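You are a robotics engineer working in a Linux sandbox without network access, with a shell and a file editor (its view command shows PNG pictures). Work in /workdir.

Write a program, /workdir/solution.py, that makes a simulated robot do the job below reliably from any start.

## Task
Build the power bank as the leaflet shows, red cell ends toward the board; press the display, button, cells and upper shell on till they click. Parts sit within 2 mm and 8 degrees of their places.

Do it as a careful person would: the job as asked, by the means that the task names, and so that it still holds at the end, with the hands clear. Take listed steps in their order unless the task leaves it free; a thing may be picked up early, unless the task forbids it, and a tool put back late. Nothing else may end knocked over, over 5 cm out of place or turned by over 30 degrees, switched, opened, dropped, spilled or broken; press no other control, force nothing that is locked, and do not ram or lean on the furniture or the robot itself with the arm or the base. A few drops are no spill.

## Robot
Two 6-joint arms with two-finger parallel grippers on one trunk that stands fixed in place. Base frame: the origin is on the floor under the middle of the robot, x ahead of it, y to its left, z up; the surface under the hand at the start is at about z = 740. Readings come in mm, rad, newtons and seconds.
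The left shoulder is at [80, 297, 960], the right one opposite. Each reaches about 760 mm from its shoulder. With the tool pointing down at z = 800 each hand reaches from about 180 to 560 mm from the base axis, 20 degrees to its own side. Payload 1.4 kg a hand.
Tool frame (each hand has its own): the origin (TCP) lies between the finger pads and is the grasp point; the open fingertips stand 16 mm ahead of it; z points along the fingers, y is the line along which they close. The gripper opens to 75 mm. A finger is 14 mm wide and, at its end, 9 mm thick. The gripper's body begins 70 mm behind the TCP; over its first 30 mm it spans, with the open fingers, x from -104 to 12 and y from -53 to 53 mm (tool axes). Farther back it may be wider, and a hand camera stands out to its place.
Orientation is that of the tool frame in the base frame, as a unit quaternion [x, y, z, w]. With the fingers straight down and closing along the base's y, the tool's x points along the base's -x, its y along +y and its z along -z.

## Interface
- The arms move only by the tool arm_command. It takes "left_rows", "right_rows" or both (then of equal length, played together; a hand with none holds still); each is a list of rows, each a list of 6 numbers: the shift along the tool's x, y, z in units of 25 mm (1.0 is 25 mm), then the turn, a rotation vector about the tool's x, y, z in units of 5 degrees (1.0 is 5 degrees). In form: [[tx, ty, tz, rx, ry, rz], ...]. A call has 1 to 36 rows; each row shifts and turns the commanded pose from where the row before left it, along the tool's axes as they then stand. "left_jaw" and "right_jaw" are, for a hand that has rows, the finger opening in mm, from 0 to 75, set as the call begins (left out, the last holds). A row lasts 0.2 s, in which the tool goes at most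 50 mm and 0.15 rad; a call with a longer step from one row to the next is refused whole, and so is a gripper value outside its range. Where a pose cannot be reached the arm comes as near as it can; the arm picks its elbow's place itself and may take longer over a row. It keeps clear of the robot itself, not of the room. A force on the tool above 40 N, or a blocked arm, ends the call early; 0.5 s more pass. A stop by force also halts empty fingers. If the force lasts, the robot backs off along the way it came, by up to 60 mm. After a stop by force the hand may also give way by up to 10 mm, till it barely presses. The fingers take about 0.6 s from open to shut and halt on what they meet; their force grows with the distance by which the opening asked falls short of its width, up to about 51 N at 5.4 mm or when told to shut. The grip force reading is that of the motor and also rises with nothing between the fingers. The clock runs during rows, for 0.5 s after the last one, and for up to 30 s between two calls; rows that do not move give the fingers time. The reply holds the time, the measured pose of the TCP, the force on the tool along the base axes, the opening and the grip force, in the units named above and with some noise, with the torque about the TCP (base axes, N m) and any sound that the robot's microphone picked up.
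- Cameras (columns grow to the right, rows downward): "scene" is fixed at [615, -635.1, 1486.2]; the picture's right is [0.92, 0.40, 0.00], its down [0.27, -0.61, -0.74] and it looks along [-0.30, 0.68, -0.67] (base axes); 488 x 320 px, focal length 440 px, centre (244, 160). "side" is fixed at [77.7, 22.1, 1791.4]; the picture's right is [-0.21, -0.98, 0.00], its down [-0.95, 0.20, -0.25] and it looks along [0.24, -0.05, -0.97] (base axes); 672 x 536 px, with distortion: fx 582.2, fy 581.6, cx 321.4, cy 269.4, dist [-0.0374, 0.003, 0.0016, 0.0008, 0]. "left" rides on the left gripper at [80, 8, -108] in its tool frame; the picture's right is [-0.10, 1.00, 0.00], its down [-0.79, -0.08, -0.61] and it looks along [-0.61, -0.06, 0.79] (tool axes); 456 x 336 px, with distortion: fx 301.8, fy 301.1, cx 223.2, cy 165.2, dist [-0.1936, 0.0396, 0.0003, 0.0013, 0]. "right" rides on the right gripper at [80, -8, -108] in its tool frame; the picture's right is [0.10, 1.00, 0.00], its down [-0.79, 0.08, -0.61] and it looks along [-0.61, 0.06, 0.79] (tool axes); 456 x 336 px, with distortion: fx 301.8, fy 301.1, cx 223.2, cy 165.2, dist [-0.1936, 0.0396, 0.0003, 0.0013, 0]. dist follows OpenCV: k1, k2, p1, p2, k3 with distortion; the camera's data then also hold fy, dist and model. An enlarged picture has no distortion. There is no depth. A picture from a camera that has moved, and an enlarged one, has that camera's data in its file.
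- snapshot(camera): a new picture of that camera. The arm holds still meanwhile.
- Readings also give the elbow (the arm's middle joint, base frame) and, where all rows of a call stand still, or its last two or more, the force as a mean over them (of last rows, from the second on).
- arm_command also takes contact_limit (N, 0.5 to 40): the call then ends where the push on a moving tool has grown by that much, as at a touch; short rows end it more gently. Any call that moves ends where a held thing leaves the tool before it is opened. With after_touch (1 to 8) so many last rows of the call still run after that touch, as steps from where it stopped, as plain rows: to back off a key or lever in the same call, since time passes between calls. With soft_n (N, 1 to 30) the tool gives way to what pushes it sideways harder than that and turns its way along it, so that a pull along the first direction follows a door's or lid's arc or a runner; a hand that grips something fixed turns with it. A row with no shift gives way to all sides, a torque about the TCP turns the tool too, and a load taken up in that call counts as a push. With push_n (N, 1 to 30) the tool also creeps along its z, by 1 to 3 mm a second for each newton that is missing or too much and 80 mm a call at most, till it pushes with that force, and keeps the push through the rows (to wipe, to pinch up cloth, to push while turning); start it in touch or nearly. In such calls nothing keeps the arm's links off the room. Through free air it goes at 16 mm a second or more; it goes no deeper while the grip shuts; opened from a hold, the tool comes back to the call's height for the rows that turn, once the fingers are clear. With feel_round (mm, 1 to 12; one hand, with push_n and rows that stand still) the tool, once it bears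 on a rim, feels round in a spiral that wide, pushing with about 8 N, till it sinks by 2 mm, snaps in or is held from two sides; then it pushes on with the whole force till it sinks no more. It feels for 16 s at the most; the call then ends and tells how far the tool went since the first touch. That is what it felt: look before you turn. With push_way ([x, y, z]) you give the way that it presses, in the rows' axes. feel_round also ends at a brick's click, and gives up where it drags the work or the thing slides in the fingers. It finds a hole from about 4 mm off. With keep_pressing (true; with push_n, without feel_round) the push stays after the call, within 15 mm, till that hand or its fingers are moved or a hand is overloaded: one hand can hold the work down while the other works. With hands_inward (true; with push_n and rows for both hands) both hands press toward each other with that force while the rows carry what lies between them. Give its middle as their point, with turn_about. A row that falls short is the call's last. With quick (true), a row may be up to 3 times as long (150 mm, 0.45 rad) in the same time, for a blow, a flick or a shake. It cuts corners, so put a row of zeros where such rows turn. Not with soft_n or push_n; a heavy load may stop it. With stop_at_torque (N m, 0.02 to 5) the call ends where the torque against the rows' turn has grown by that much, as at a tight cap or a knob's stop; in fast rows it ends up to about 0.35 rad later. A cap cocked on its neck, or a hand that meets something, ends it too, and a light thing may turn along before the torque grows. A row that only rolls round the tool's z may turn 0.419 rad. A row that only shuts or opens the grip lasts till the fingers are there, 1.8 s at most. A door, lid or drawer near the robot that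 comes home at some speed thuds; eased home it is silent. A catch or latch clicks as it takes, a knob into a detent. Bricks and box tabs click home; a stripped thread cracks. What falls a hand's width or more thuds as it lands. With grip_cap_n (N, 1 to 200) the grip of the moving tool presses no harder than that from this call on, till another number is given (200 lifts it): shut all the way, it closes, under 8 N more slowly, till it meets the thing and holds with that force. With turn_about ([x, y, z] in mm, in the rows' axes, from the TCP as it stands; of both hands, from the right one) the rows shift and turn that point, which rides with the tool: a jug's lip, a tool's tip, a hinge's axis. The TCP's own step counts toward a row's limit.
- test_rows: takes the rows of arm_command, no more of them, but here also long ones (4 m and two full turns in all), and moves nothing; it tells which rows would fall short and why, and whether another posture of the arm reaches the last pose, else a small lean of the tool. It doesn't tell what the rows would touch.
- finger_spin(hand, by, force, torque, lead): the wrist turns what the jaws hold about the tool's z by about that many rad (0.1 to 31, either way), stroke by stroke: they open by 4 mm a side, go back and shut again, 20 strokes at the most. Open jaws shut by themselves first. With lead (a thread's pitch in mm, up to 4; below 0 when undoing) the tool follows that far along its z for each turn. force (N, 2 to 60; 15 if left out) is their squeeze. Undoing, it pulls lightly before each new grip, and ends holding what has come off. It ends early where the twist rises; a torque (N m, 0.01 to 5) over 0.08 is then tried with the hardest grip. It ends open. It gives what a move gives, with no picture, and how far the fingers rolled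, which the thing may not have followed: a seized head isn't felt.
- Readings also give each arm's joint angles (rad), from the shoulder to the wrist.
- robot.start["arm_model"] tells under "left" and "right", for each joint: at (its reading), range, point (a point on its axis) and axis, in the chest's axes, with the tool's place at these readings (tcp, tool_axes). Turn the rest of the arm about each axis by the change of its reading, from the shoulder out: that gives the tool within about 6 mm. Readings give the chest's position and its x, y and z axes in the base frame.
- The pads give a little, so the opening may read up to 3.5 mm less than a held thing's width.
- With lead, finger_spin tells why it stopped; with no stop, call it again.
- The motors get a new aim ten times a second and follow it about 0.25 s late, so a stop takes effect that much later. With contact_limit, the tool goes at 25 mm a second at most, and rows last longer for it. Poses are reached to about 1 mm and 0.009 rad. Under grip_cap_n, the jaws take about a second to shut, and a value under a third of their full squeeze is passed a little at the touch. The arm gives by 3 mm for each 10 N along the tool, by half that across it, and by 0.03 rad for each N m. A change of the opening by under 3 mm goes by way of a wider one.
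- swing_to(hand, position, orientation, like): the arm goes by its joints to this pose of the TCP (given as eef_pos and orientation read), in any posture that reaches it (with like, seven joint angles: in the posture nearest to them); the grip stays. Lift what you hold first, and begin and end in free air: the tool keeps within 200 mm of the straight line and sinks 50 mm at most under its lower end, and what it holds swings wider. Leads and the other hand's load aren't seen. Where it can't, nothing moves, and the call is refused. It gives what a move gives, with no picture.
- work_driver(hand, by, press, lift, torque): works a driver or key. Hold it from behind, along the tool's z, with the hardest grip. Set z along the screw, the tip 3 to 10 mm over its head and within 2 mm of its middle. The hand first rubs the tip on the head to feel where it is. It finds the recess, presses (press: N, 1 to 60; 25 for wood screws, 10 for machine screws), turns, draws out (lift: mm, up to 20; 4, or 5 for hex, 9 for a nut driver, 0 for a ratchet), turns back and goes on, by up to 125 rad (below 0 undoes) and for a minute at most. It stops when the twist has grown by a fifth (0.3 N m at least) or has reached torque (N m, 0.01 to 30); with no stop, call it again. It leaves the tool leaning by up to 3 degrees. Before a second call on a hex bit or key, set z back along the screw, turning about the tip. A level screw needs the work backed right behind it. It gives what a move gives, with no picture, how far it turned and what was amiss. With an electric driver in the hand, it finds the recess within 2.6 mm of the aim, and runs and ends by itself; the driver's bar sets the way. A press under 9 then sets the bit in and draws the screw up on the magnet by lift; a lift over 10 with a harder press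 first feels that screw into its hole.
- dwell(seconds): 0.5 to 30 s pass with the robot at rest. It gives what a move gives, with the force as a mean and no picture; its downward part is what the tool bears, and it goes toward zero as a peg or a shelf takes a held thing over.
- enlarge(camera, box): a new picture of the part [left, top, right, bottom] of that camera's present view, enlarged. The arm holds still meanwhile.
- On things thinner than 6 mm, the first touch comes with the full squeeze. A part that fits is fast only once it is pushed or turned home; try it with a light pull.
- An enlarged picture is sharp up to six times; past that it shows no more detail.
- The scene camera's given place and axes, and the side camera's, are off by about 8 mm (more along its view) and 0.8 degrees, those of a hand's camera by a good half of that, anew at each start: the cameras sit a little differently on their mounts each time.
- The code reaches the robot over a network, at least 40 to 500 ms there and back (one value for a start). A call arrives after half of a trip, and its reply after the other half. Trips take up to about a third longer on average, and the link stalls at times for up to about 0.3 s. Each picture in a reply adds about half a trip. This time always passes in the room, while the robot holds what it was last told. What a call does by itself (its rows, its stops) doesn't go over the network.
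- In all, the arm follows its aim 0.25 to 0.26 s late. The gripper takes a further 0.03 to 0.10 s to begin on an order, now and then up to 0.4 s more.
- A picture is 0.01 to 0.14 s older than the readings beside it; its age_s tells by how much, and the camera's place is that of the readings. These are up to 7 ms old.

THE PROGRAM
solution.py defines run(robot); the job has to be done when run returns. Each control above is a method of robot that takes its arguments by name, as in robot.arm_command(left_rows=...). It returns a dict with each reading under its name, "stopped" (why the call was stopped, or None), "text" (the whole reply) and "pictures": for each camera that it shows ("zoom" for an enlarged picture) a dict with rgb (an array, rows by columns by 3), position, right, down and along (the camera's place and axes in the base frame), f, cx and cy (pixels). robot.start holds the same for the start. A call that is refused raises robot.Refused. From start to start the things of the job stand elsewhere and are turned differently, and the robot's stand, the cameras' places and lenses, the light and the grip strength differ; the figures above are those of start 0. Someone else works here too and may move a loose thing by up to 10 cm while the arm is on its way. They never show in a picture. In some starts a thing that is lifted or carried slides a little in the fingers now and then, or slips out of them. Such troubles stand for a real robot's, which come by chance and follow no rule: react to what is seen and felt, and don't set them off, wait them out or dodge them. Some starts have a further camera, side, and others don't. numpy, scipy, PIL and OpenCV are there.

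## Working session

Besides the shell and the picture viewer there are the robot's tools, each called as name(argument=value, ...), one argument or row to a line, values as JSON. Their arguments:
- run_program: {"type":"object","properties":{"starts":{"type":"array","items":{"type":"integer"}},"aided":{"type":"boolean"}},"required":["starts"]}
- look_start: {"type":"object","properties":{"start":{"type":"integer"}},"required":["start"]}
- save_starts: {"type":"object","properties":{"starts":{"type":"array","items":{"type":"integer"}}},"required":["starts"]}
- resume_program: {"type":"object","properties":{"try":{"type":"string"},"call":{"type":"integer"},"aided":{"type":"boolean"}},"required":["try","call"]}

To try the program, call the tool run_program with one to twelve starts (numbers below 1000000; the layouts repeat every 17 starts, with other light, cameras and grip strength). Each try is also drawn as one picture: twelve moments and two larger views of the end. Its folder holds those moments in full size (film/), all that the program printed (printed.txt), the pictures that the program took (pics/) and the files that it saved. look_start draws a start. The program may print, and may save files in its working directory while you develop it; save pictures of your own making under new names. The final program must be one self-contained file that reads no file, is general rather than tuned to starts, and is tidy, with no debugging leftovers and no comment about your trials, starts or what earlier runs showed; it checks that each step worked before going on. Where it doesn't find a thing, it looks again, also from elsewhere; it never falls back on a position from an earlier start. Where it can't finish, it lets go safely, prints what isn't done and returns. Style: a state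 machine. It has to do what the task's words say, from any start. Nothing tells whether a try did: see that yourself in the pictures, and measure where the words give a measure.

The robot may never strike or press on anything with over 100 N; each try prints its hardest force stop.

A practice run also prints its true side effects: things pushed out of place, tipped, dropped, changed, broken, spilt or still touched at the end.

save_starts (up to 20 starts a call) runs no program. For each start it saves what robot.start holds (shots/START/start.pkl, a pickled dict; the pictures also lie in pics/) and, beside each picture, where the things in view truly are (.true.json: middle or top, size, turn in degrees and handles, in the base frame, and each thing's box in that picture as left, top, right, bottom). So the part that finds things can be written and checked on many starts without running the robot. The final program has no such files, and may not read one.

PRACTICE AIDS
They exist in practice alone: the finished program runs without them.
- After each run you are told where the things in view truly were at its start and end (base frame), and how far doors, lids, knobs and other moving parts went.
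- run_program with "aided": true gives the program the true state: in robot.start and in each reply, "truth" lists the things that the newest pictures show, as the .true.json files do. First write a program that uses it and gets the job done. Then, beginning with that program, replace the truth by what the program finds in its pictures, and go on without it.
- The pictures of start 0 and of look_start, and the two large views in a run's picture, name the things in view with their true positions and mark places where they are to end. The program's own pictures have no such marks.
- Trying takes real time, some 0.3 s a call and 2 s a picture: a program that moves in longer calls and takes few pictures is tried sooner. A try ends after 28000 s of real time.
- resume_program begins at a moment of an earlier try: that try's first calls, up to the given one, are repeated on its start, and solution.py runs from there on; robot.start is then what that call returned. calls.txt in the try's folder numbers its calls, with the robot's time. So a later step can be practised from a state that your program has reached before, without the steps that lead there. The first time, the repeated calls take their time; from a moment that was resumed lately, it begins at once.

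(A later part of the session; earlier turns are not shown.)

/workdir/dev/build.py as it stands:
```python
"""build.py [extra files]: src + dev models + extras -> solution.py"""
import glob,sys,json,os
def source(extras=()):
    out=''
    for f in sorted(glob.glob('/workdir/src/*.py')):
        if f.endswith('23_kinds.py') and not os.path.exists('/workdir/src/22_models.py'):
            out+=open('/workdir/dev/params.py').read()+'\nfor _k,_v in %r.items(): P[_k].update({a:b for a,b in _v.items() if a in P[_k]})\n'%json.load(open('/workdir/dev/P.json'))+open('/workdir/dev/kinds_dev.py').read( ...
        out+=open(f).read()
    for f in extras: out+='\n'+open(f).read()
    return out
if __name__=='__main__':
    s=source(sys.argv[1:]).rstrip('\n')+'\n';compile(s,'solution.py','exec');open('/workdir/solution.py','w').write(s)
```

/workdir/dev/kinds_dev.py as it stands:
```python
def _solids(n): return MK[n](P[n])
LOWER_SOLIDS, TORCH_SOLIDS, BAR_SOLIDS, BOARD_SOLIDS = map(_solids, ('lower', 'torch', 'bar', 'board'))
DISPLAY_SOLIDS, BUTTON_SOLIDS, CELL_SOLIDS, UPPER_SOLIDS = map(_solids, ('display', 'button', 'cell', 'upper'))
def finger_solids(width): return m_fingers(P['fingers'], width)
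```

```bash
cd /workdir; wc -l src/*.py dev/hooks.py dev/build.py; cat src/10_geom.py
```

```text
    93 src/10_geom.py
    96 src/20_shapes.py
   103 src/23_kinds.py
    36 src/25_palette.py
   239 src/30_vision.py
    74 src/40_belief.py
   235 src/50_arm.py
   188 src/60_world.py
   265 src/65_search.py
   139 src/70_room.py
   226 src/80_plan.py
   399 src/90_job.py
    81 dev/hooks.py
    12 dev/build.py
  2186 total
import contextlib
import itertools
import math
from collections import Counter
from dataclasses import dataclass

import cv2
import numpy as np
from scipy.linalg import block_diag
from scipy.spatial import ConvexHull
from scipy.spatial.transform import Rotation

# ---------------------------------------------------------------------------
# Poses: 4 x 4 matrices, in mm and rad
# ---------------------------------------------------------------------------

X, Y, Z = np.eye(3)
SAME = np.eye(4)
DEG = math.pi / 180


def rot(vector):
    return cv2.Rodrigues(np.asarray(vector, float))[0]


def rotvec(matrix):
    (xx, xy, xz), (yx, yy, yz), (zx, zy, zz) = matrix[:3, :3].tolist()
    axis, cosine = (zy - yz, xz - zx, yx - xy), xx + yy + zz - 1
    if cosine < -1.8:
        return Rotation.from_matrix(matrix[:3, :3]).as_rotvec()
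    sine = math.hypot(*axis) + 1e-300
    return np.array(axis) * (math.atan2(sine, cosine) / sine)


def pose(position=(0, 0, 0), rotation=np.eye(3)):
    T = SAME.copy()
    T[:3, :3] = rotation
    T[:3, 3] = position
    return T


def shift(x=0.0, y=0.0, z=0.0):
    return pose((x, y, z))


def turn(axis, angle):
    return pose(rotation=rot(np.asarray(axis, float) * angle))


def inv(T):
    return pose(-T[:3, :3].T @ T[:3, 3], T[:3, :3].T)


def apply(T, points):
    return np.asarray(points, float) @ T[:3, :3].T + T[:3, 3]


def twist(T):
    """A pose as six numbers: its shift and its rotation vector."""
    return np.concatenate([T[:3, 3], rotvec(T)])


def untwist(six):
    return pose(six[:3], rot(six[3:]))


def unit(vector):
    return np.asarray(vector, float) / np.linalg.norm(vector)


def wrap(angle):
    return (angle + math.pi) % (2 * math.pi) - math.pi


def heading(vector):
    return math.atan2(vector[1], vector[0])


def angle_between(a, b):
    return math.acos(np.clip(unit(a) @ unit(b), -1, 1))


def rotation_onto(a, b):
    """The least rotation that takes direction a to direction b."""
    axis = np.cross(a, b)
    size = np.linalg.norm(axis)
    return rot(axis / size * angle_between(a, b)) if size > 1e-9 else np.eye(3)


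def distance(A, B):
    return float(np.linalg.norm(A[:3, 3] - B[:3, 3]))
```

```bash
cd /workdir; cat src/50_arm.py
```

```text
# ---------------------------------------------------------------------------
# The arms. Joints: azimuth, shoulder, elbow, wrist pitch, wrist tilt, roll
# ---------------------------------------------------------------------------

SHOULDER = np.array([60.0, 300.0, 960.0])
SHOULDER_OUT, UPPER_ARM, FOREARM, FOREARM_BEND, WRIST_LINK = 20.0, 264.0, 252.2, 0.2402, 74.0
WRIST_IN_TOOL = np.array([-44.05, 0.0, -166.3])
JOINT_LOW = np.array([-2.4, -1.45, 0.5, -1.45, -1.4, -1.95])
JOINT_HIGH = np.array([2.4, 1.95, 2.95, 1.45, 1.4, 1.95])
JOINT_DRAG = np.array([0, 0.013, 0.010, 0.010, 0, 0])
DITHER = np.array([0.02, 0, 0, 0, 0.035, 0.04])
PLAY = np.array([1.2, 1.2, 1.2, 0.005, 0.005, 0.005])
SETTLE_DROP = 25.0
CLEAR_HEIGHT = 870.0
OPEN = 75.0


def hand_pose(position, yaw=0.0, lean=0.0):
    """Fingers down and the camera toward the robot; a lean above zero points the fingers away from the camera."""
    return pose(position) @ turn(Z, yaw) @ turn(Y, math.pi - lean)


def tool_at(joints, sign):
    azimuth, shoulder, elbow, wrist, tilt, roll = joints.tolist()
    fore, pitch = shoulder + elbow - FOREARM_BEND, shoulder + elbow + wrist
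    out = SHOULDER_OUT + UPPER_ARM * math.sin(shoulder) + FOREARM * math.sin(fore) + WRIST_LINK * math.sin(pitch)
    up = UPPER_ARM * math.cos(shoulder) + FOREARM * math.cos(fore) + WRIST_LINK * math.cos(pitch)
    axes = rot((0, 0, azimuth)) @ rot((0, pitch, 0)) @ rot((tilt, 0, 0)) @ rot((0, 0, roll))
    centre = SHOULDER * (1, sign, 1) + (out * math.cos(azimuth), out * math.sin(azimuth), up)
    return pose(centre - axes @ WRIST_IN_TOOL, axes)


def joints_for(T, sign):
    """The joints that bring the tool to a pose, or as near as the stretched arm comes; for one pose or many."""
    x, z = T[..., :3, 0], T[..., :3, 2]
    centre = T[..., :3, 3] + T[..., :3, :3] @ WRIST_IN_TOOL - SHOULDER * (1, sign, 1)
    azimuth = np.arctan2(centre[..., 1], centre[..., 0])
    c, s = np.cos(azimuth), np.sin(azimuth)
    pitch = np.arctan2(z[..., 0] * c + z[..., 1] * s, z[..., 2]) % (2 * math.pi)
    tilt = np.arcsin(np.clip(z[..., 0] * s - z[..., 1] * c, -1, 1))
    out = np.hypot(centre[..., 0], centre[..., 1]) - SHOULDER_OUT - WRIST_LINK * np.sin(pitch)
    up = centre[..., 2] - WRIST_LINK * np.cos(pitch)
    bend = np.arccos(np.clip((out ** 2 + up ** 2 - UPPER_ARM ** 2 - FOREARM ** 2) / (2 * UPPER_ARM * FOREARM), -1, 1))
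    shoulder = np.arctan2(out, up) - np.arctan2(FOREARM * np.sin(bend), UPPER_ARM + FOREARM * np.cos(bend))
    elbow = bend + FOREARM_BEND
    unrolled = np.stack([np.cos(pitch) * c, np.cos(pitch) * s, -np.sin(pitch)], -1)
    roll = np.arctan2((np.cross(unrolled, x) * z).sum(-1), (unrolled * x).sum(-1))
    return np.stack([azimuth, shoulder, elbow, pitch - shoulder - elbow, tilt, roll], -1)


def camera_mount(sign):
    position = np.array([80.0, 8.0 * sign, -108.0])
    along = unit(-4 * Z - position)
    right = unit(np.cross(along, Z))
    return pose(position, np.c_[right, np.cross(along, right), along])


def between(A, B, step=30.0, angle=0.12):
    """Poses on the straight way from A to B, B included."""
    way, swing = B[:3, 3] - A[:3, 3], rotvec(inv(A) @ B)
    count = max(1, math.ceil(max(np.linalg.norm(way) / step, np.linalg.norm(swing) / angle)))
    return [pose(A[:3, 3] + way * k / count, A[:3, :3] @ rot(swing * k / count)) for k in range(1, count + 1)]


class Blocked(Exception):
    """A move was stopped on its way."""


class Arm:
    """One arm with its hand camera. Its methods take true poses; `command` is what the robot has been told."""

    def __init__(self, robot, belief, side):
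        self.robot, self.belief, self.side = robot, belief, side
        self.sign = 1 if side == "left" else -1
        self.lens = robot.start["pictures"][side]
        self.size = np.array(np.shape(self.lens["rgb"])[1::-1])
        self.offsets = belief.add(np.zeros(6), [0.025, 0.025, 0.025, 0.04, 0.04, 0.045])
        self.sag = belief.add(np.zeros(4), [0.02, 0.02, 0.02, 0.03])
        self.play = belief.add(np.eye(4), PLAY)
        self.mount = belief.add(camera_mount(self.sign), [3.5, 3.5, 5, 0.005, 0.005, 0.005])
        self.balance = self.trim = self.joints = None
        self.clicked = self.knows_fingers = False
        self.take(robot.start)
        self.command = tool_at(self.joints, self.sign)

    def take(self, reply):
        """Takes in a reply's readings. The farther the arm has gone, the less holds of what was known of its play."""
        a = reply[self.side + "_joint angles"]
        joints = np.array([-self.sign * a[0], a[1], a[3], a[4], self.sign * (math.pi / 2 - a[5]), -self.sign * a[6]])
        if self.joints is not None:
            keep = math.exp(-np.linalg.norm((joints - self.joints) * (4, 4, 3, 2, 2, 1)))
            self.play.value = untwist(keep * twist(self.play.value))
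            self.belief.loosen(self.play, PLAY * math.sqrt(1.08 - keep ** 2), keep)
        self.joints, self.width, self.push = joints, reply[self.side + "_width"], reply[self.side + "_force"][2]
        self.listen(reply)

    def listen(self, reply):
        heard = " ".join(line for line in reply["text"].splitlines() if line.startswith("heard"))
        self.clicked |= "snap" in heard or "click" in heard

    def bend(self, joints):
        """By how much the true joints differ from their readings."""
        _, shoulder, elbow, wrist, tilt, _ = joints.tolist()
        hand = 0.5 * math.sin(shoulder + elbow + wrist)
        fore = hand + 0.85 * math.sin(shoulder + elbow - FOREARM_BEND) - 0.7
        levers = np.array([fore + 0.9 * math.sin(shoulder) - 0.5, fore, hand, 0.3 * math.sin(tilt)])
        return self.offsets.value + np.r_[0, self.sag.value * levers, 0]

    def pose(self):
        return tool_at(self.joints + self.bend(self.joints), self.sign) @ self.play.value

    def eye(self):
        return self.pose() @ self.mount.value

    def aim(self, T, sinking=0, lead=None):
        """The command for a true pose, with what friction takes while the tool sinks (1), rises (-1) or rests (0)."""
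        joints = joints_for(T, self.sign)
        if lead is None:
            lead = -self.bend(joints) if self.trim is None else self.trim
        drag = JOINT_DRAG * np.tanh((joints_for(shift(z=-1) @ T, self.sign) - joints) / 4e-4)
        return tool_at(np.clip(joints + lead + sinking * drag, JOINT_LOW - 0.04, JOINT_HIGH + 0.04), self.sign)

    def lead(self):
        """How far the command lies from where the joints truly are."""
        return joints_for(self.command, self.sign) - joints_for(self.pose(), self.sign)

    def retrim(self, gain=1.0):
        """After settling, learns how far the command has to lie from where the tool is to be."""
        self.trim = self.lead() if self.trim is None else self.trim + gain * (self.lead() - self.trim)

    def rows(self, commands):
        steps = [twist(inv(A) @ B) for A, B in zip([self.command, *commands], commands)]
        return {self.side + "_rows": (steps / np.repeat([25, 5 * DEG], 3)).tolist()}

    def can_follow(self, commands, depth=None):
        """Asks whether these commands are in reach and, with a depth, the swaying there and the way so far down."""
        some = commands[::-1 - len(commands) // 30][::-1]
        for T in () if depth is None else (some[-1], shift(z=-depth) @ some[-1]):
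            some += [tool_at(joints_for(T, self.sign) + sway * DITHER, self.sign) for sway in (-1, 1)]
        return "every row is in reach" in self.robot.test_rows(**self.rows(some))["text"]

    def send(self, commands, **options):
        steps = []
        for T in commands:
            steps += between(steps[-1] if steps else self.command, T, 40, 0.145)
        for first in range(0, len(steps), 36):
            some = steps[first:first + 36]
            reply = self.robot.arm_command(**self.rows(some), **options)
            self.command = some[-1]
            self.take(reply)
            if reply["stopped"] or "out of reach" in reply["text"]:
                raise Blocked(f"the {self.side} arm was stopped: {reply['stopped'] or 'out of reach'}")

    def swing(self, T):
        """Goes to a pose in free air by the joints; the command is then known exactly again."""
        command = self.aim(T)
        self.take(self.robot.swing_to(hand=self.side, position=command[:3, 3].tolist(),
                                      orientation=Rotation.from_matrix(command[:3, :3]).as_quat().tolist()))
        self.command = command

    def back_off(self):
        """After a stop, at which the robot has changed its command: gets clear and finds the command again."""
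        outward = unit((self.pose()[:3, 3] - SHOULDER * (1, self.sign, 1)) * (1, 1, 0))
        rise = np.clip(CLEAR_HEIGHT - self.pose()[2, 3], 0, 60)
        for way in (rise * Z, 30 * (X + Z), 30 * (outward + Z), 30 * (Z - outward), 40 * X):
            self.command = tool_at(self.joints, self.sign)
            with contextlib.suppress(Blocked):
                self.send([shift(*way * share) @ self.command for share in (0.1, 0.3, 0.6, 1, 1)])
            with contextlib.suppress(self.robot.Refused):
                return self.swing(self.pose())

    def settle(self, T):
        """Comes down onto a pose, swaying less and less, so that friction leaves the arm alike each time.

        Like all fine moves, it ends with the strain taken off the joints, which would else creep on.
        """
        rests = 1 - np.arange(25) / 24
        sinking = [joints_for(self.aim(shift(z=SETTLE_DROP * rest) @ T, 1), self.sign) for rest in rests]
        sways = [tool_at(joints + DITHER * rests[k] * (-1) ** (k // 2), self.sign) for k, joints in enumerate(sinking)]
        self.send(sways + 2 * sways[-1:] + [self.aim(T)])

    def move_down(self, depth, step=2.5):
        """Goes on straight down from a settled pose, or, for a depth below zero, straight up."""
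        here, lead = self.pose(), self.lead()
        goal = shift(z=-depth) @ here
        path = [self.aim(T, math.copysign(1, depth), lead) for T in [here] + between(here, goal, step)]
        self.send(path + 2 * path[-1:] + [self.aim(goal, 0, lead)])

    def lower_to(self, height):
        """Goes down till the tool is at this height or something holds it back; gives the mm that are left."""
        top, sent = self.pose()[2, 3], 0.0
        while (left := self.pose()[2, 3] - height) > 0.8 and sent - (top - height - left) < 8:
            step = left - 2 if left > 6 else max(left, 1.5)
            self.move_down(step)
            sent += step
        return left

    def press(self, force, lowest):
        """Pushes down till a click is heard, the force is reached or the tool has sunk too far; then eases off."""
        lead = self.lead()
        command = self.aim(self.pose(), 1, lead)
        for depth in np.arange(3, 3 * force, 3):
            if self.clicked or self.push > force or self.pose()[2, 3] < lowest:
                break
            self.send([shift(z=-depth) @ command] * 2)
        self.send(between(self.command, self.aim(self.pose(), 0, lead), 8))

    def jaws(self, width, force=200):
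        self.send([self.command], **{self.side + "_jaw": float(np.clip(width, 0, OPEN))}, grip_cap_n=force)

    def pixels(self, points):
        """Where points lie in the camera's own, distorted view, in shares of its width and height."""
        local = apply(inv(self.eye()), points)
        flat = np.clip(local[:, :2] / np.maximum(local[:, 2:], 20), -1, 1)
        square = (flat ** 2).sum(1, keepdims=True)
        k1, k2 = self.lens.get("dist", np.zeros(2))[:2]
        return ((self.lens["cx"], self.lens["cy"]) + self.lens["f"] * flat * (1 + k1 * square + k2 * square ** 2)) / self.size

    def picture(self, points=None, margin=0.0):
        """A new picture, enlarged so far that it just shows these points and so many mm about them."""
        middle, share = np.full(2, 0.5), 1.0
        if points is not None:
            pad = margin * self.lens["f"] / max(np.median(apply(inv(self.eye()), points)[:, 2]), 20) / self.size
            low, high = np.clip(self.pixels(points).min(0) - pad, 0, 1), np.clip(self.pixels(points).max(0) + pad, 0, 1)
            share = max((high - low).max(), 0.2)
            middle = np.clip((low + high) / 2, share / 2, 1 - share / 2)
        frame = np.rint(np.r_[(middle - share / 2) * self.size, (middle + share / 2) * self.size]).astype(int)
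        reply = self.robot.enlarge(camera=self.side, box=frame.tolist())
        self.listen(reply)
        data = reply["pictures"]["zoom"]
        if self.balance is None:
            self.balance = bench_tone(data["rgb"])
        return Picture(data, USUAL_BENCH_TONE if self.balance is None else self.balance, self.eye())
```

```bash
cd /workdir; cat src/90_job.py
```

```text
# ---------------------------------------------------------------------------
# The job, as a state machine: each state is a method that returns the next one
# ---------------------------------------------------------------------------

GRIP_FORCE = 20.0
HOVER = 7.0
SEAT_TOLERANCE = 1.5
PARK, PARK_LEAN = (300, 295, 1160), 48 * DEG
# Rounds of poses from which the left hand looks over the bench: position, yaw and lean. The right hand mirrors them.
SURVEYS = ((((220, 110, 980), 40, 8), ((260, 170, 1000), 0, -6), ((390, 170, 1000), 0, 0), ((465, 150, 1000), 0, 16)),
           (((240, 290, 980), -25, 6), ((220, 100, 970), 45, 8), ((310, 130, 980), 45, 10), ((470, 160, 990), 15, 18)),
           (((200, 230, 940), 0, -8), ((260, 20, 970), -40, 14), ((380, 190, 970), 45, 14), ((390, 190, 960), 25, 12)),
           (((290, 40, 970), -25, -8), ((270, 280, 970), 15, -8), ((410, 270, 980), 10, 6), ((430, 30, 980), -20, 8)))
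# Where a part does not go in, it is tried so many mm off along the tool's x and y.
NUDGES = ((0, 0), (0, 0), (1, 0), (-1, 0), (0, 0.8), (0, -0.8), (2, 0), (-2, 0))


def parked(arm):
    return hand_pose(np.multiply(PARK, (1, arm.sign, 1)), 0, PARK_LEAN)


class NoWay(Blocked):
    """A move was not begun, as the arm could not have followed it."""


class Dropped(Exception):
    """The part has left the fingers."""


class Job:
    def __init__(self, robot):
        self.robot, self.world, self.room = robot, World(robot), Room()
        self.finder, self.planner = Finder(self.world), Planner(self.world, self.room)
        self.shell, self.seated = self.world.shell, self.world.seated
        self.busy = None        # the arm that is out over the bench
        self.move = None
        self.tries = Counter()
        self.trouble = None

    def run(self):
        state = self.start
        while state is not None:
            try:
                state = state()
            except (Blocked, Dropped, self.robot.Refused) as trouble:
                print(f"Interrupted: {trouble}")
                stops, state = self.count("stop"), self.recover
                if stops >= 12:
                    self.trouble = "the arms are stopped again and again"
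                if stops >= 18:
                    break
        if self.trouble:
            left = ", ".join(kind.name for kind, _ in STEPS[len(self.seated):])
            print(f"Not done, as {self.trouble}. Still to be fitted: {left or 'nothing'}.")
        else:
            print("The power bank is built.")

    # -- Helpers --------------------------------------------------------------

    def count(self, what):
        """Counts a try of something in the present step; gives the number of tries before it."""
        self.tries[len(self.seated), what] += 1
        return self.tries[len(self.seated), what] - 1

    def stop(self, reason):
        self.trouble = reason
        return self.finish

    def holding(self):
        return self.move is not None and self.move.thing.carrier is self.move.arm

    def slipped(self):
        return self.holding() and self.move.arm.width < (2 if self.move.grasp.rough else self.move.width - 2.5)

    def missing(self):
        """The kinds to be sought: at the beginning all that lack a part, later those that the step cannot do without."""
        if not self.seated and self.tries[0, "survey"] <= 2:
            return [thing.kind for thing in self.world.things if not thing.known]
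        return [kind for kind in (LOWER, STEPS[len(self.seated)][0]) if not any(t.known for t in self.world.loose(kind))]

    def unconfirmed(self):
        kinds = {LOWER, UPPER} & {LOWER, STEPS[len(self.seated)][0]}
        return [thing for thing in self.world.riders(None) if thing.kind in kinds and not thing.confirmed]

    def seat(self, height=0.0):
        return self.shell.pose() @ shift(z=height) @ STEPS[len(self.seated)][1]

    def hand_for(self, T):
        """The pose of the hand that holds its part at T."""
        return T @ inv(self.move.thing.node.value)

    def grip_pose(self, clear=None):
        """The hand's pose for the planned grasp, or over it with the fingertips so far clear of the part."""
        thing, grasp = self.move.thing, self.move.grasp
        heights = thing.points()[:, 2]
        T = workable((thing.pose() @ grasp.G)[None], grasp.width, heights.min())[0][0]
        return T if clear is None else shift(z=heights.max() + clear - apply(T, TIP_CORNERS)[:, 2].min()) @ T

    def park(self):
        if self.busy is not None:
            self.travel(self.busy, parked(self.busy))
        self.busy = None

    def travel(self, arm, goal, width=None, depth=None):
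        """Brings a hand to a goal, from which it may have to go so far down, and opens it."""
        if self.busy is not arm:
            self.park()
        self.busy = arm
        ways = ([arm.aim(T) for T in route] for route in self.planner.routes(arm, goal))
        way = next((way for way in ways if arm.can_follow(way, depth)), None)
        if way is None:
            self.planner.failures.append((arm, goal))
            raise NoWay(f"the {arm.side} arm finds no way")
        arm.send(way + way[-1:], **({} if width is None else {arm.side + "_jaw": float(min(width, OPEN))}))

    def look_from(self, arm, view):
        self.travel(arm, view, None if self.world.riders(arm) else OPEN)
        picture = arm.picture()
        if not arm.knows_fingers and not self.world.riders(arm):
            self.world.find_fingers(arm, picture)
            tips = apply(arm.pose(), box(0, (0, 6), both(42), (-14, 16))[1])
            arm.knows_fingers = self.world.find_fingers(arm, arm.picture(tips, 3))
        self.room.add(arm, picture)
        self.finder.spot(arm, picture)

    def align(self, wanted, look, points, tolerance):
        """Settles the hand on the pose wanted() till, after look(), these points of the hand are near enough."""
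        arm = self.move.arm
        for attempt in range(12):
            arm.settle(wanted())
            if not look():
                return False
            error = np.linalg.norm((apply(arm.pose(), points) - apply(wanted(), points))[:, :2], axis=1).max()
            note("align", attempt, error, twist(inv(wanted()) @ arm.pose()))
            arm.retrim(1.0 if error > 3 else max(1 / (1 + 0.7 * attempt), 0.35))
            if error < tolerance * (1 + attempt / 6):
                return True
        return False

    def release_height(self):
        """How far over its seat the part has to be let go, for the fingertips to clear what is in the shell."""
        across = self.move.arm.width / 2 + np.arange(1, FINGER_THICKNESS + 1.5)
        tips = [FINGERTIP + (x, y, 0) for x in np.linspace(*both(FINGER_WIDTH / 2), 15) for y in (*across, *-across)]
        tips = apply(inv(self.shell.pose()) @ self.hand_for(self.seat()), tips)
        sky = tips[0] + 1e5 * Z
        sunk = (1 - self.world.whole_shape(self.shell).cast(sky, tips - sky)[0].min()) * 1e5
        return max(self.move.thing.kind.release, sunk)

    def see_load(self, picture=None):
        """Feels and looks whether the part is still held as it was; tells whether it can go into the shell so."""
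        thing, arm, grasp = self.move.thing, self.move.arm, self.move.grasp
        if self.slipped():
            raise Dropped(f"the {thing.kind.name} slipped out")
        seen = picture is not None and self.world.measure(arm, thing, picture, 6)
        if not (seen or self.world.see(arm, thing) or self.world.see(arm, thing, 16)):
            return False
        slid = apply(inv(thing.node.value), FINGERTIP) - apply(grasp.G, FINGERTIP)
        note("in hand", slid, rotvec(thing.node.value @ grasp.G) / DEG, self.release_height() if self.move.direct else "")
        return (self.move.direct and np.abs(slid).max() < 6 and slid[2] < 2.5
                and np.linalg.norm(rotvec(thing.node.value @ grasp.G)) < 0.3 and self.release_height() < thing.kind.entry - 2.5)

    def see_load_and_seat(self):
        thing, arm = self.move.thing, self.move.arm
        around = apply(self.seat(), box(0, both(32), both(32), (0, 10))[1])
        picture = arm.picture(np.vstack([around, thing.points()]), 6)
        return self.see_load(picture) and self.world.measure(arm, self.shell, picture, 4)

    def let_go(self, play):
        thing, arm = self.move.thing, self.move.arm
        arm.jaws(arm.width + 1 + 2 * play)
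        thing.hand_to(None)
        thing.loosen(2, 0.1, 1)
        self.rise()

    def rise(self):
        """Lifts the empty fingers straight out, then opens them to clear the view."""
        arm = self.move.arm
        arm.move_down(-24, 4)
        arm.jaws(OPEN)

    def shun(self):
        """Makes the next plans avoid the pose in which the hand is."""
        self.planner.failures.append((self.busy, self.busy.pose()))
        return self.choose

    # -- States ---------------------------------------------------------------

    def start(self):
        for arm in self.world.arms:
            self.busy = arm
            arm.swing(parked(arm))
        self.busy = None
        return self.survey

    def survey(self):
        """Looks over the whole bench; later, where there are leads and elsewhere, till what is missing has been found."""
        first, number = not self.room.drawn, self.count("survey")
        if number > 2 * len(SURVEYS):
            return self.stop(f"the {self.missing()[0].name} was not found")
        views = [] if first else [self.planner.view_of(place) for place in self.finder.best_leads(self.missing())]
        views += [(arm, hand_pose(np.multiply(position, (1, arm.sign, 1)), yaw * arm.sign * DEG, lean * DEG))
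                  for arm in sorted(self.world.arms, key=lambda arm: arm is not self.busy)
                  for position, yaw, lean in SURVEYS[number % len(SURVEYS)]]
        for arm, view in views:
            if first or self.missing() and self.planner.clearance().cost(arm, view[None], OPEN)[0] < HOPELESS / 2:
                with contextlib.suppress(NoWay):
                    self.look_from(arm, view)
        self.room.draw([thing for thing in self.world.riders(None) if not self.seated and number < 3])
        return self.choose

    def study(self):
        """Makes sure which way a shell lies, from where all of it shows."""
        thing = self.unconfirmed()[0]
        arm, view = self.planner.view_of(thing.middle())
        self.travel(arm, view, None if self.world.riders(arm) else OPEN)
        self.finder.confirm(arm, thing)
        return self.choose if thing.confirmed else self.shun

    def choose(self):
        steps = STEPS[len(self.seated):]
        if not steps:
            return self.finish
        if self.missing() or not self.room.drawn:
            return self.survey
        if self.unconfirmed() and self.count("study") < 6:
            return self.study
        if self.holding():
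            return self.carry
        kind = steps[0][0]
        if self.count("plan") > 20:
            return self.stop(f"the {kind.name} did not go in")
        things = [thing for thing in self.world.loose(kind) if thing.known]
        inside = [thing for thing in things if (np.abs(apply(inv(self.shell.pose()), thing.middle())) < (98, 30, 60)).all()]
        self.move = self.planner.plan(inside or things, steps)
        awkward = self.planner.shell_costs(self.shell.pose()[None], steps)[0]
        if awkward > AWKWARD and not inside and self.count("shift") < 4:
            better = self.planner.plan([self.shell], steps)
            if better.cost < min(4 * awkward, HOPELESS / 2):
                self.move = better
        thing = self.move.thing
        note("MOVE", thing.kind.name, self.move.arm.side, "r" if self.move.grasp.rough else thing.kind.grasps.index(self.move.grasp), self.move.direct, self.move.cost)
        if self.move.cost > HOPELESS:
            return self.stop(f"the {kind.name} is out of reach")
        alike = inv(thing.pose()) @ self.move.origin
        self.world.belief.assign(thing.node, lambda: thing.node.value @ alike)
        return self.approach

    def approach(self):
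        thing, arm, planned = self.move.thing, self.move.arm, self.grip_pose()
        self.travel(arm, self.grip_pose(40), self.move.grasp.width + 36, (self.grip_pose(40) - planned)[2, 3])
        if not self.finder.confirm(arm, thing):
            return self.shun if self.count("doubt") else self.choose
        return self.grip if distance(planned, self.grip_pose()) < 10 else self.choose

    def grip(self):
        thing, arm, grasp = self.move.thing, self.move.arm, self.move.grasp
        if not self.align(lambda: self.grip_pose(HOVER), lambda: self.world.see(arm, thing), [FINGERTIP], 1.4):
            return self.shun
        crowded = self.planner.clearance(thing).finger_cost(self.grip_pose()[None], grasp.width)[0] > 5
        arm.jaws(grasp.width + (6 if crowded else 9))
        left = arm.lower_to(self.grip_pose()[2, 3])
        note("at grip", twist(inv(self.grip_pose()) @ arm.pose()))
        if left < 3:
            arm.jaws(0, GRIP_FORCE)
        note("width", arm.width)
        if not (2 if grasp.rough else grasp.width - 3.5) < arm.width < grasp.width + 1.5:
            arm.jaws(max(grasp.width, arm.width) + 9)
            thing.loosen(3, 0.15, 0.5)
            self.rise()
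            return self.shun
        self.move.width = arm.width
        thing.grip(arm, grasp)
        arm.move_down(-30, 5)
        return self.carry

    def carry(self):
        """Brings the part over its seat, if it can go in as it is held."""
        thing, arm = self.move.thing, self.move.arm
        if not (self.see_load() and self.count("carry") < 12
                and self.planner.can_seat(arm, self.hand_for(self.seat()), self.move.grasp.width)):
            return self.set_aside
        self.travel(arm, self.hand_for(self.seat(thing.kind.entry + 35)) @ shift(y=40 * (thing.kind is UPPER)), depth=thing.kind.entry + 35)
        if not self.world.see(arm, self.shell, 10):
            self.finder.lose(arm, self.shell)
            return self.choose
        return self.insert

    def set_aside(self):
        """Sets the part down on bare bench, to take it anew."""
        thing, arm = self.move.thing, self.move.arm
        self.room.draw([])
        place = self.planner.place_for(self.move, STEPS[len(self.seated):])

        def down(height=0.0):
            T = workable(self.hand_for(place)[None], self.move.grasp.width, BENCH_TOP)[0][0]
            points = np.vstack([apply(thing.node.value, thing.kind.shape.points), TIP_CORNERS])
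            return shift(z=BENCH_TOP + height - apply(T, points)[:, 2].min()) @ T

        self.travel(arm, down(40), depth=40)
        self.see_load()
        arm.settle(down(14))
        arm.retrim()
        arm.lower_to(down(-1)[2, 3])
        self.let_go(6)
        if self.trouble:
            return self.finish
        thing.rest(Ground())
        if self.finder.confirm(arm, thing):
            note("set aside", twist(inv(place) @ thing.pose()))
        return self.choose

    def insert(self):
        thing, arm, kind = self.move.thing, self.move.arm, self.move.thing.kind
        nudge = shift(*NUDGES[self.tries[len(self.seated), "miss"] % len(NUDGES)])
        corners = apply(thing.node.value, kind.shape.corners)

        def over(aside=0.0):
            return self.hand_for(self.seat(kind.entry + HOVER)) @ nudge @ shift(y=aside)

        if kind is UPPER:
            # It hides the lower shell, so the hand lines up beside it and goes the rest of the way by its readings.
            aligned = (self.align(lambda: over(32), self.see_load_and_seat, corners, 2.5)
                       and self.align(over, self.see_load, corners, 1.0))
        else:
            aligned = self.align(over, self.see_load_and_seat, corners, 0.7)
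        if not aligned:
            return self.carry
        arm.clicked, release = False, self.release_height()
        left = arm.lower_to(self.hand_for(self.seat(release))[2, 3])
        note("down", left, twist(inv(self.seat()) @ thing.pose()), arm.push, arm.clicked)
        if kind.click and not kind.release:
            arm.press(min(kind.click, 15), self.hand_for(self.seat(-3))[2, 3])
            note("pressed", twist(inv(self.seat()) @ thing.pose()), arm.clicked)
        if not arm.clicked and apply(inv(self.seat(release)), thing.pose()[:3, 3])[2] > 2.5:
            arm.move_down(-kind.entry - HOVER, 4)
            if self.count("miss") % 5 < 4:
                return self.insert
            self.shun()
            return self.set_aside
        self.let_go(kind.play)
        return self.inspect

    def inspect(self):
        thing, arm, kind = self.move.thing, self.move.arm, self.move.thing.kind
        seat = STEPS[len(self.seated)][1]
        error = self.world.seat_error(arm, thing, seat)
        note("INSPECT", kind.name, error, twist(inv(seat) @ thing.node.value), arm.clicked)
        if arm.clicked if kind.click else error < SEAT_TOLERANCE:
            thing.put(seat, self.shell, np.zeros(6))
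            self.seated[len(self.seated)] = thing
            return self.choose
        if error < 6 and self.count("press") % 3 < 2:
            return self.press
        thing.hand_to(None)
        if error == math.inf:
            self.finder.lose(arm, thing)
        return self.choose

    def press(self):
        """Presses on the part with the fingertips."""
        thing, arm, kind = self.move.thing, self.move.arm, self.move.thing.kind
        top = np.array([*apply(self.move.grasp.G, FINGERTIP)[:2], kind.shape.high[2]])
        axes = self.move.grasp.G[:3, :3]
        T = self.seat() @ pose(top, axes) @ shift(*-FINGERTIP) @ shift(x=-5 * (axes[2, 2] > -0.99))
        proud = max(apply(thing.pose(), top)[2] - apply(self.seat(), top)[2], 0)
        arm.jaws(6 if kind in (CELL, UPPER) else 1)
        self.align(lambda: shift(z=proud + HOVER) @ T, lambda: True, [FINGERTIP], 1.0)
        arm.lower_to(T[2, 3] + 1)
        arm.press(kind.click or 7, T[2, 3] - 4)
        note("fingertips", twist(inv(T) @ arm.pose()), arm.clicked)
        self.rise()
        return self.inspect

    def recover(self):
        arm, dropped = self.busy, self.slipped()
        if dropped:
            self.move.thing.hand_to(None)
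        if arm is not None:
            if not dropped:
                self.shun()
            arm.back_off()
        if dropped:
            arm.jaws(OPEN)
            self.finder.lose(arm, self.move.thing)
        elif self.holding():
            self.move.direct = False
        return self.finish if self.trouble else self.choose

    def finish(self):
        if self.holding():
            if self.count("finish") < 3:
                return self.set_aside
            self.move.arm.lower_to(self.move.arm.pose()[2, 3] - self.move.thing.points()[:, 2].min() + BENCH_TOP)
            self.let_go(6)
        self.park()


def run(robot):
    Job(robot).run()
```

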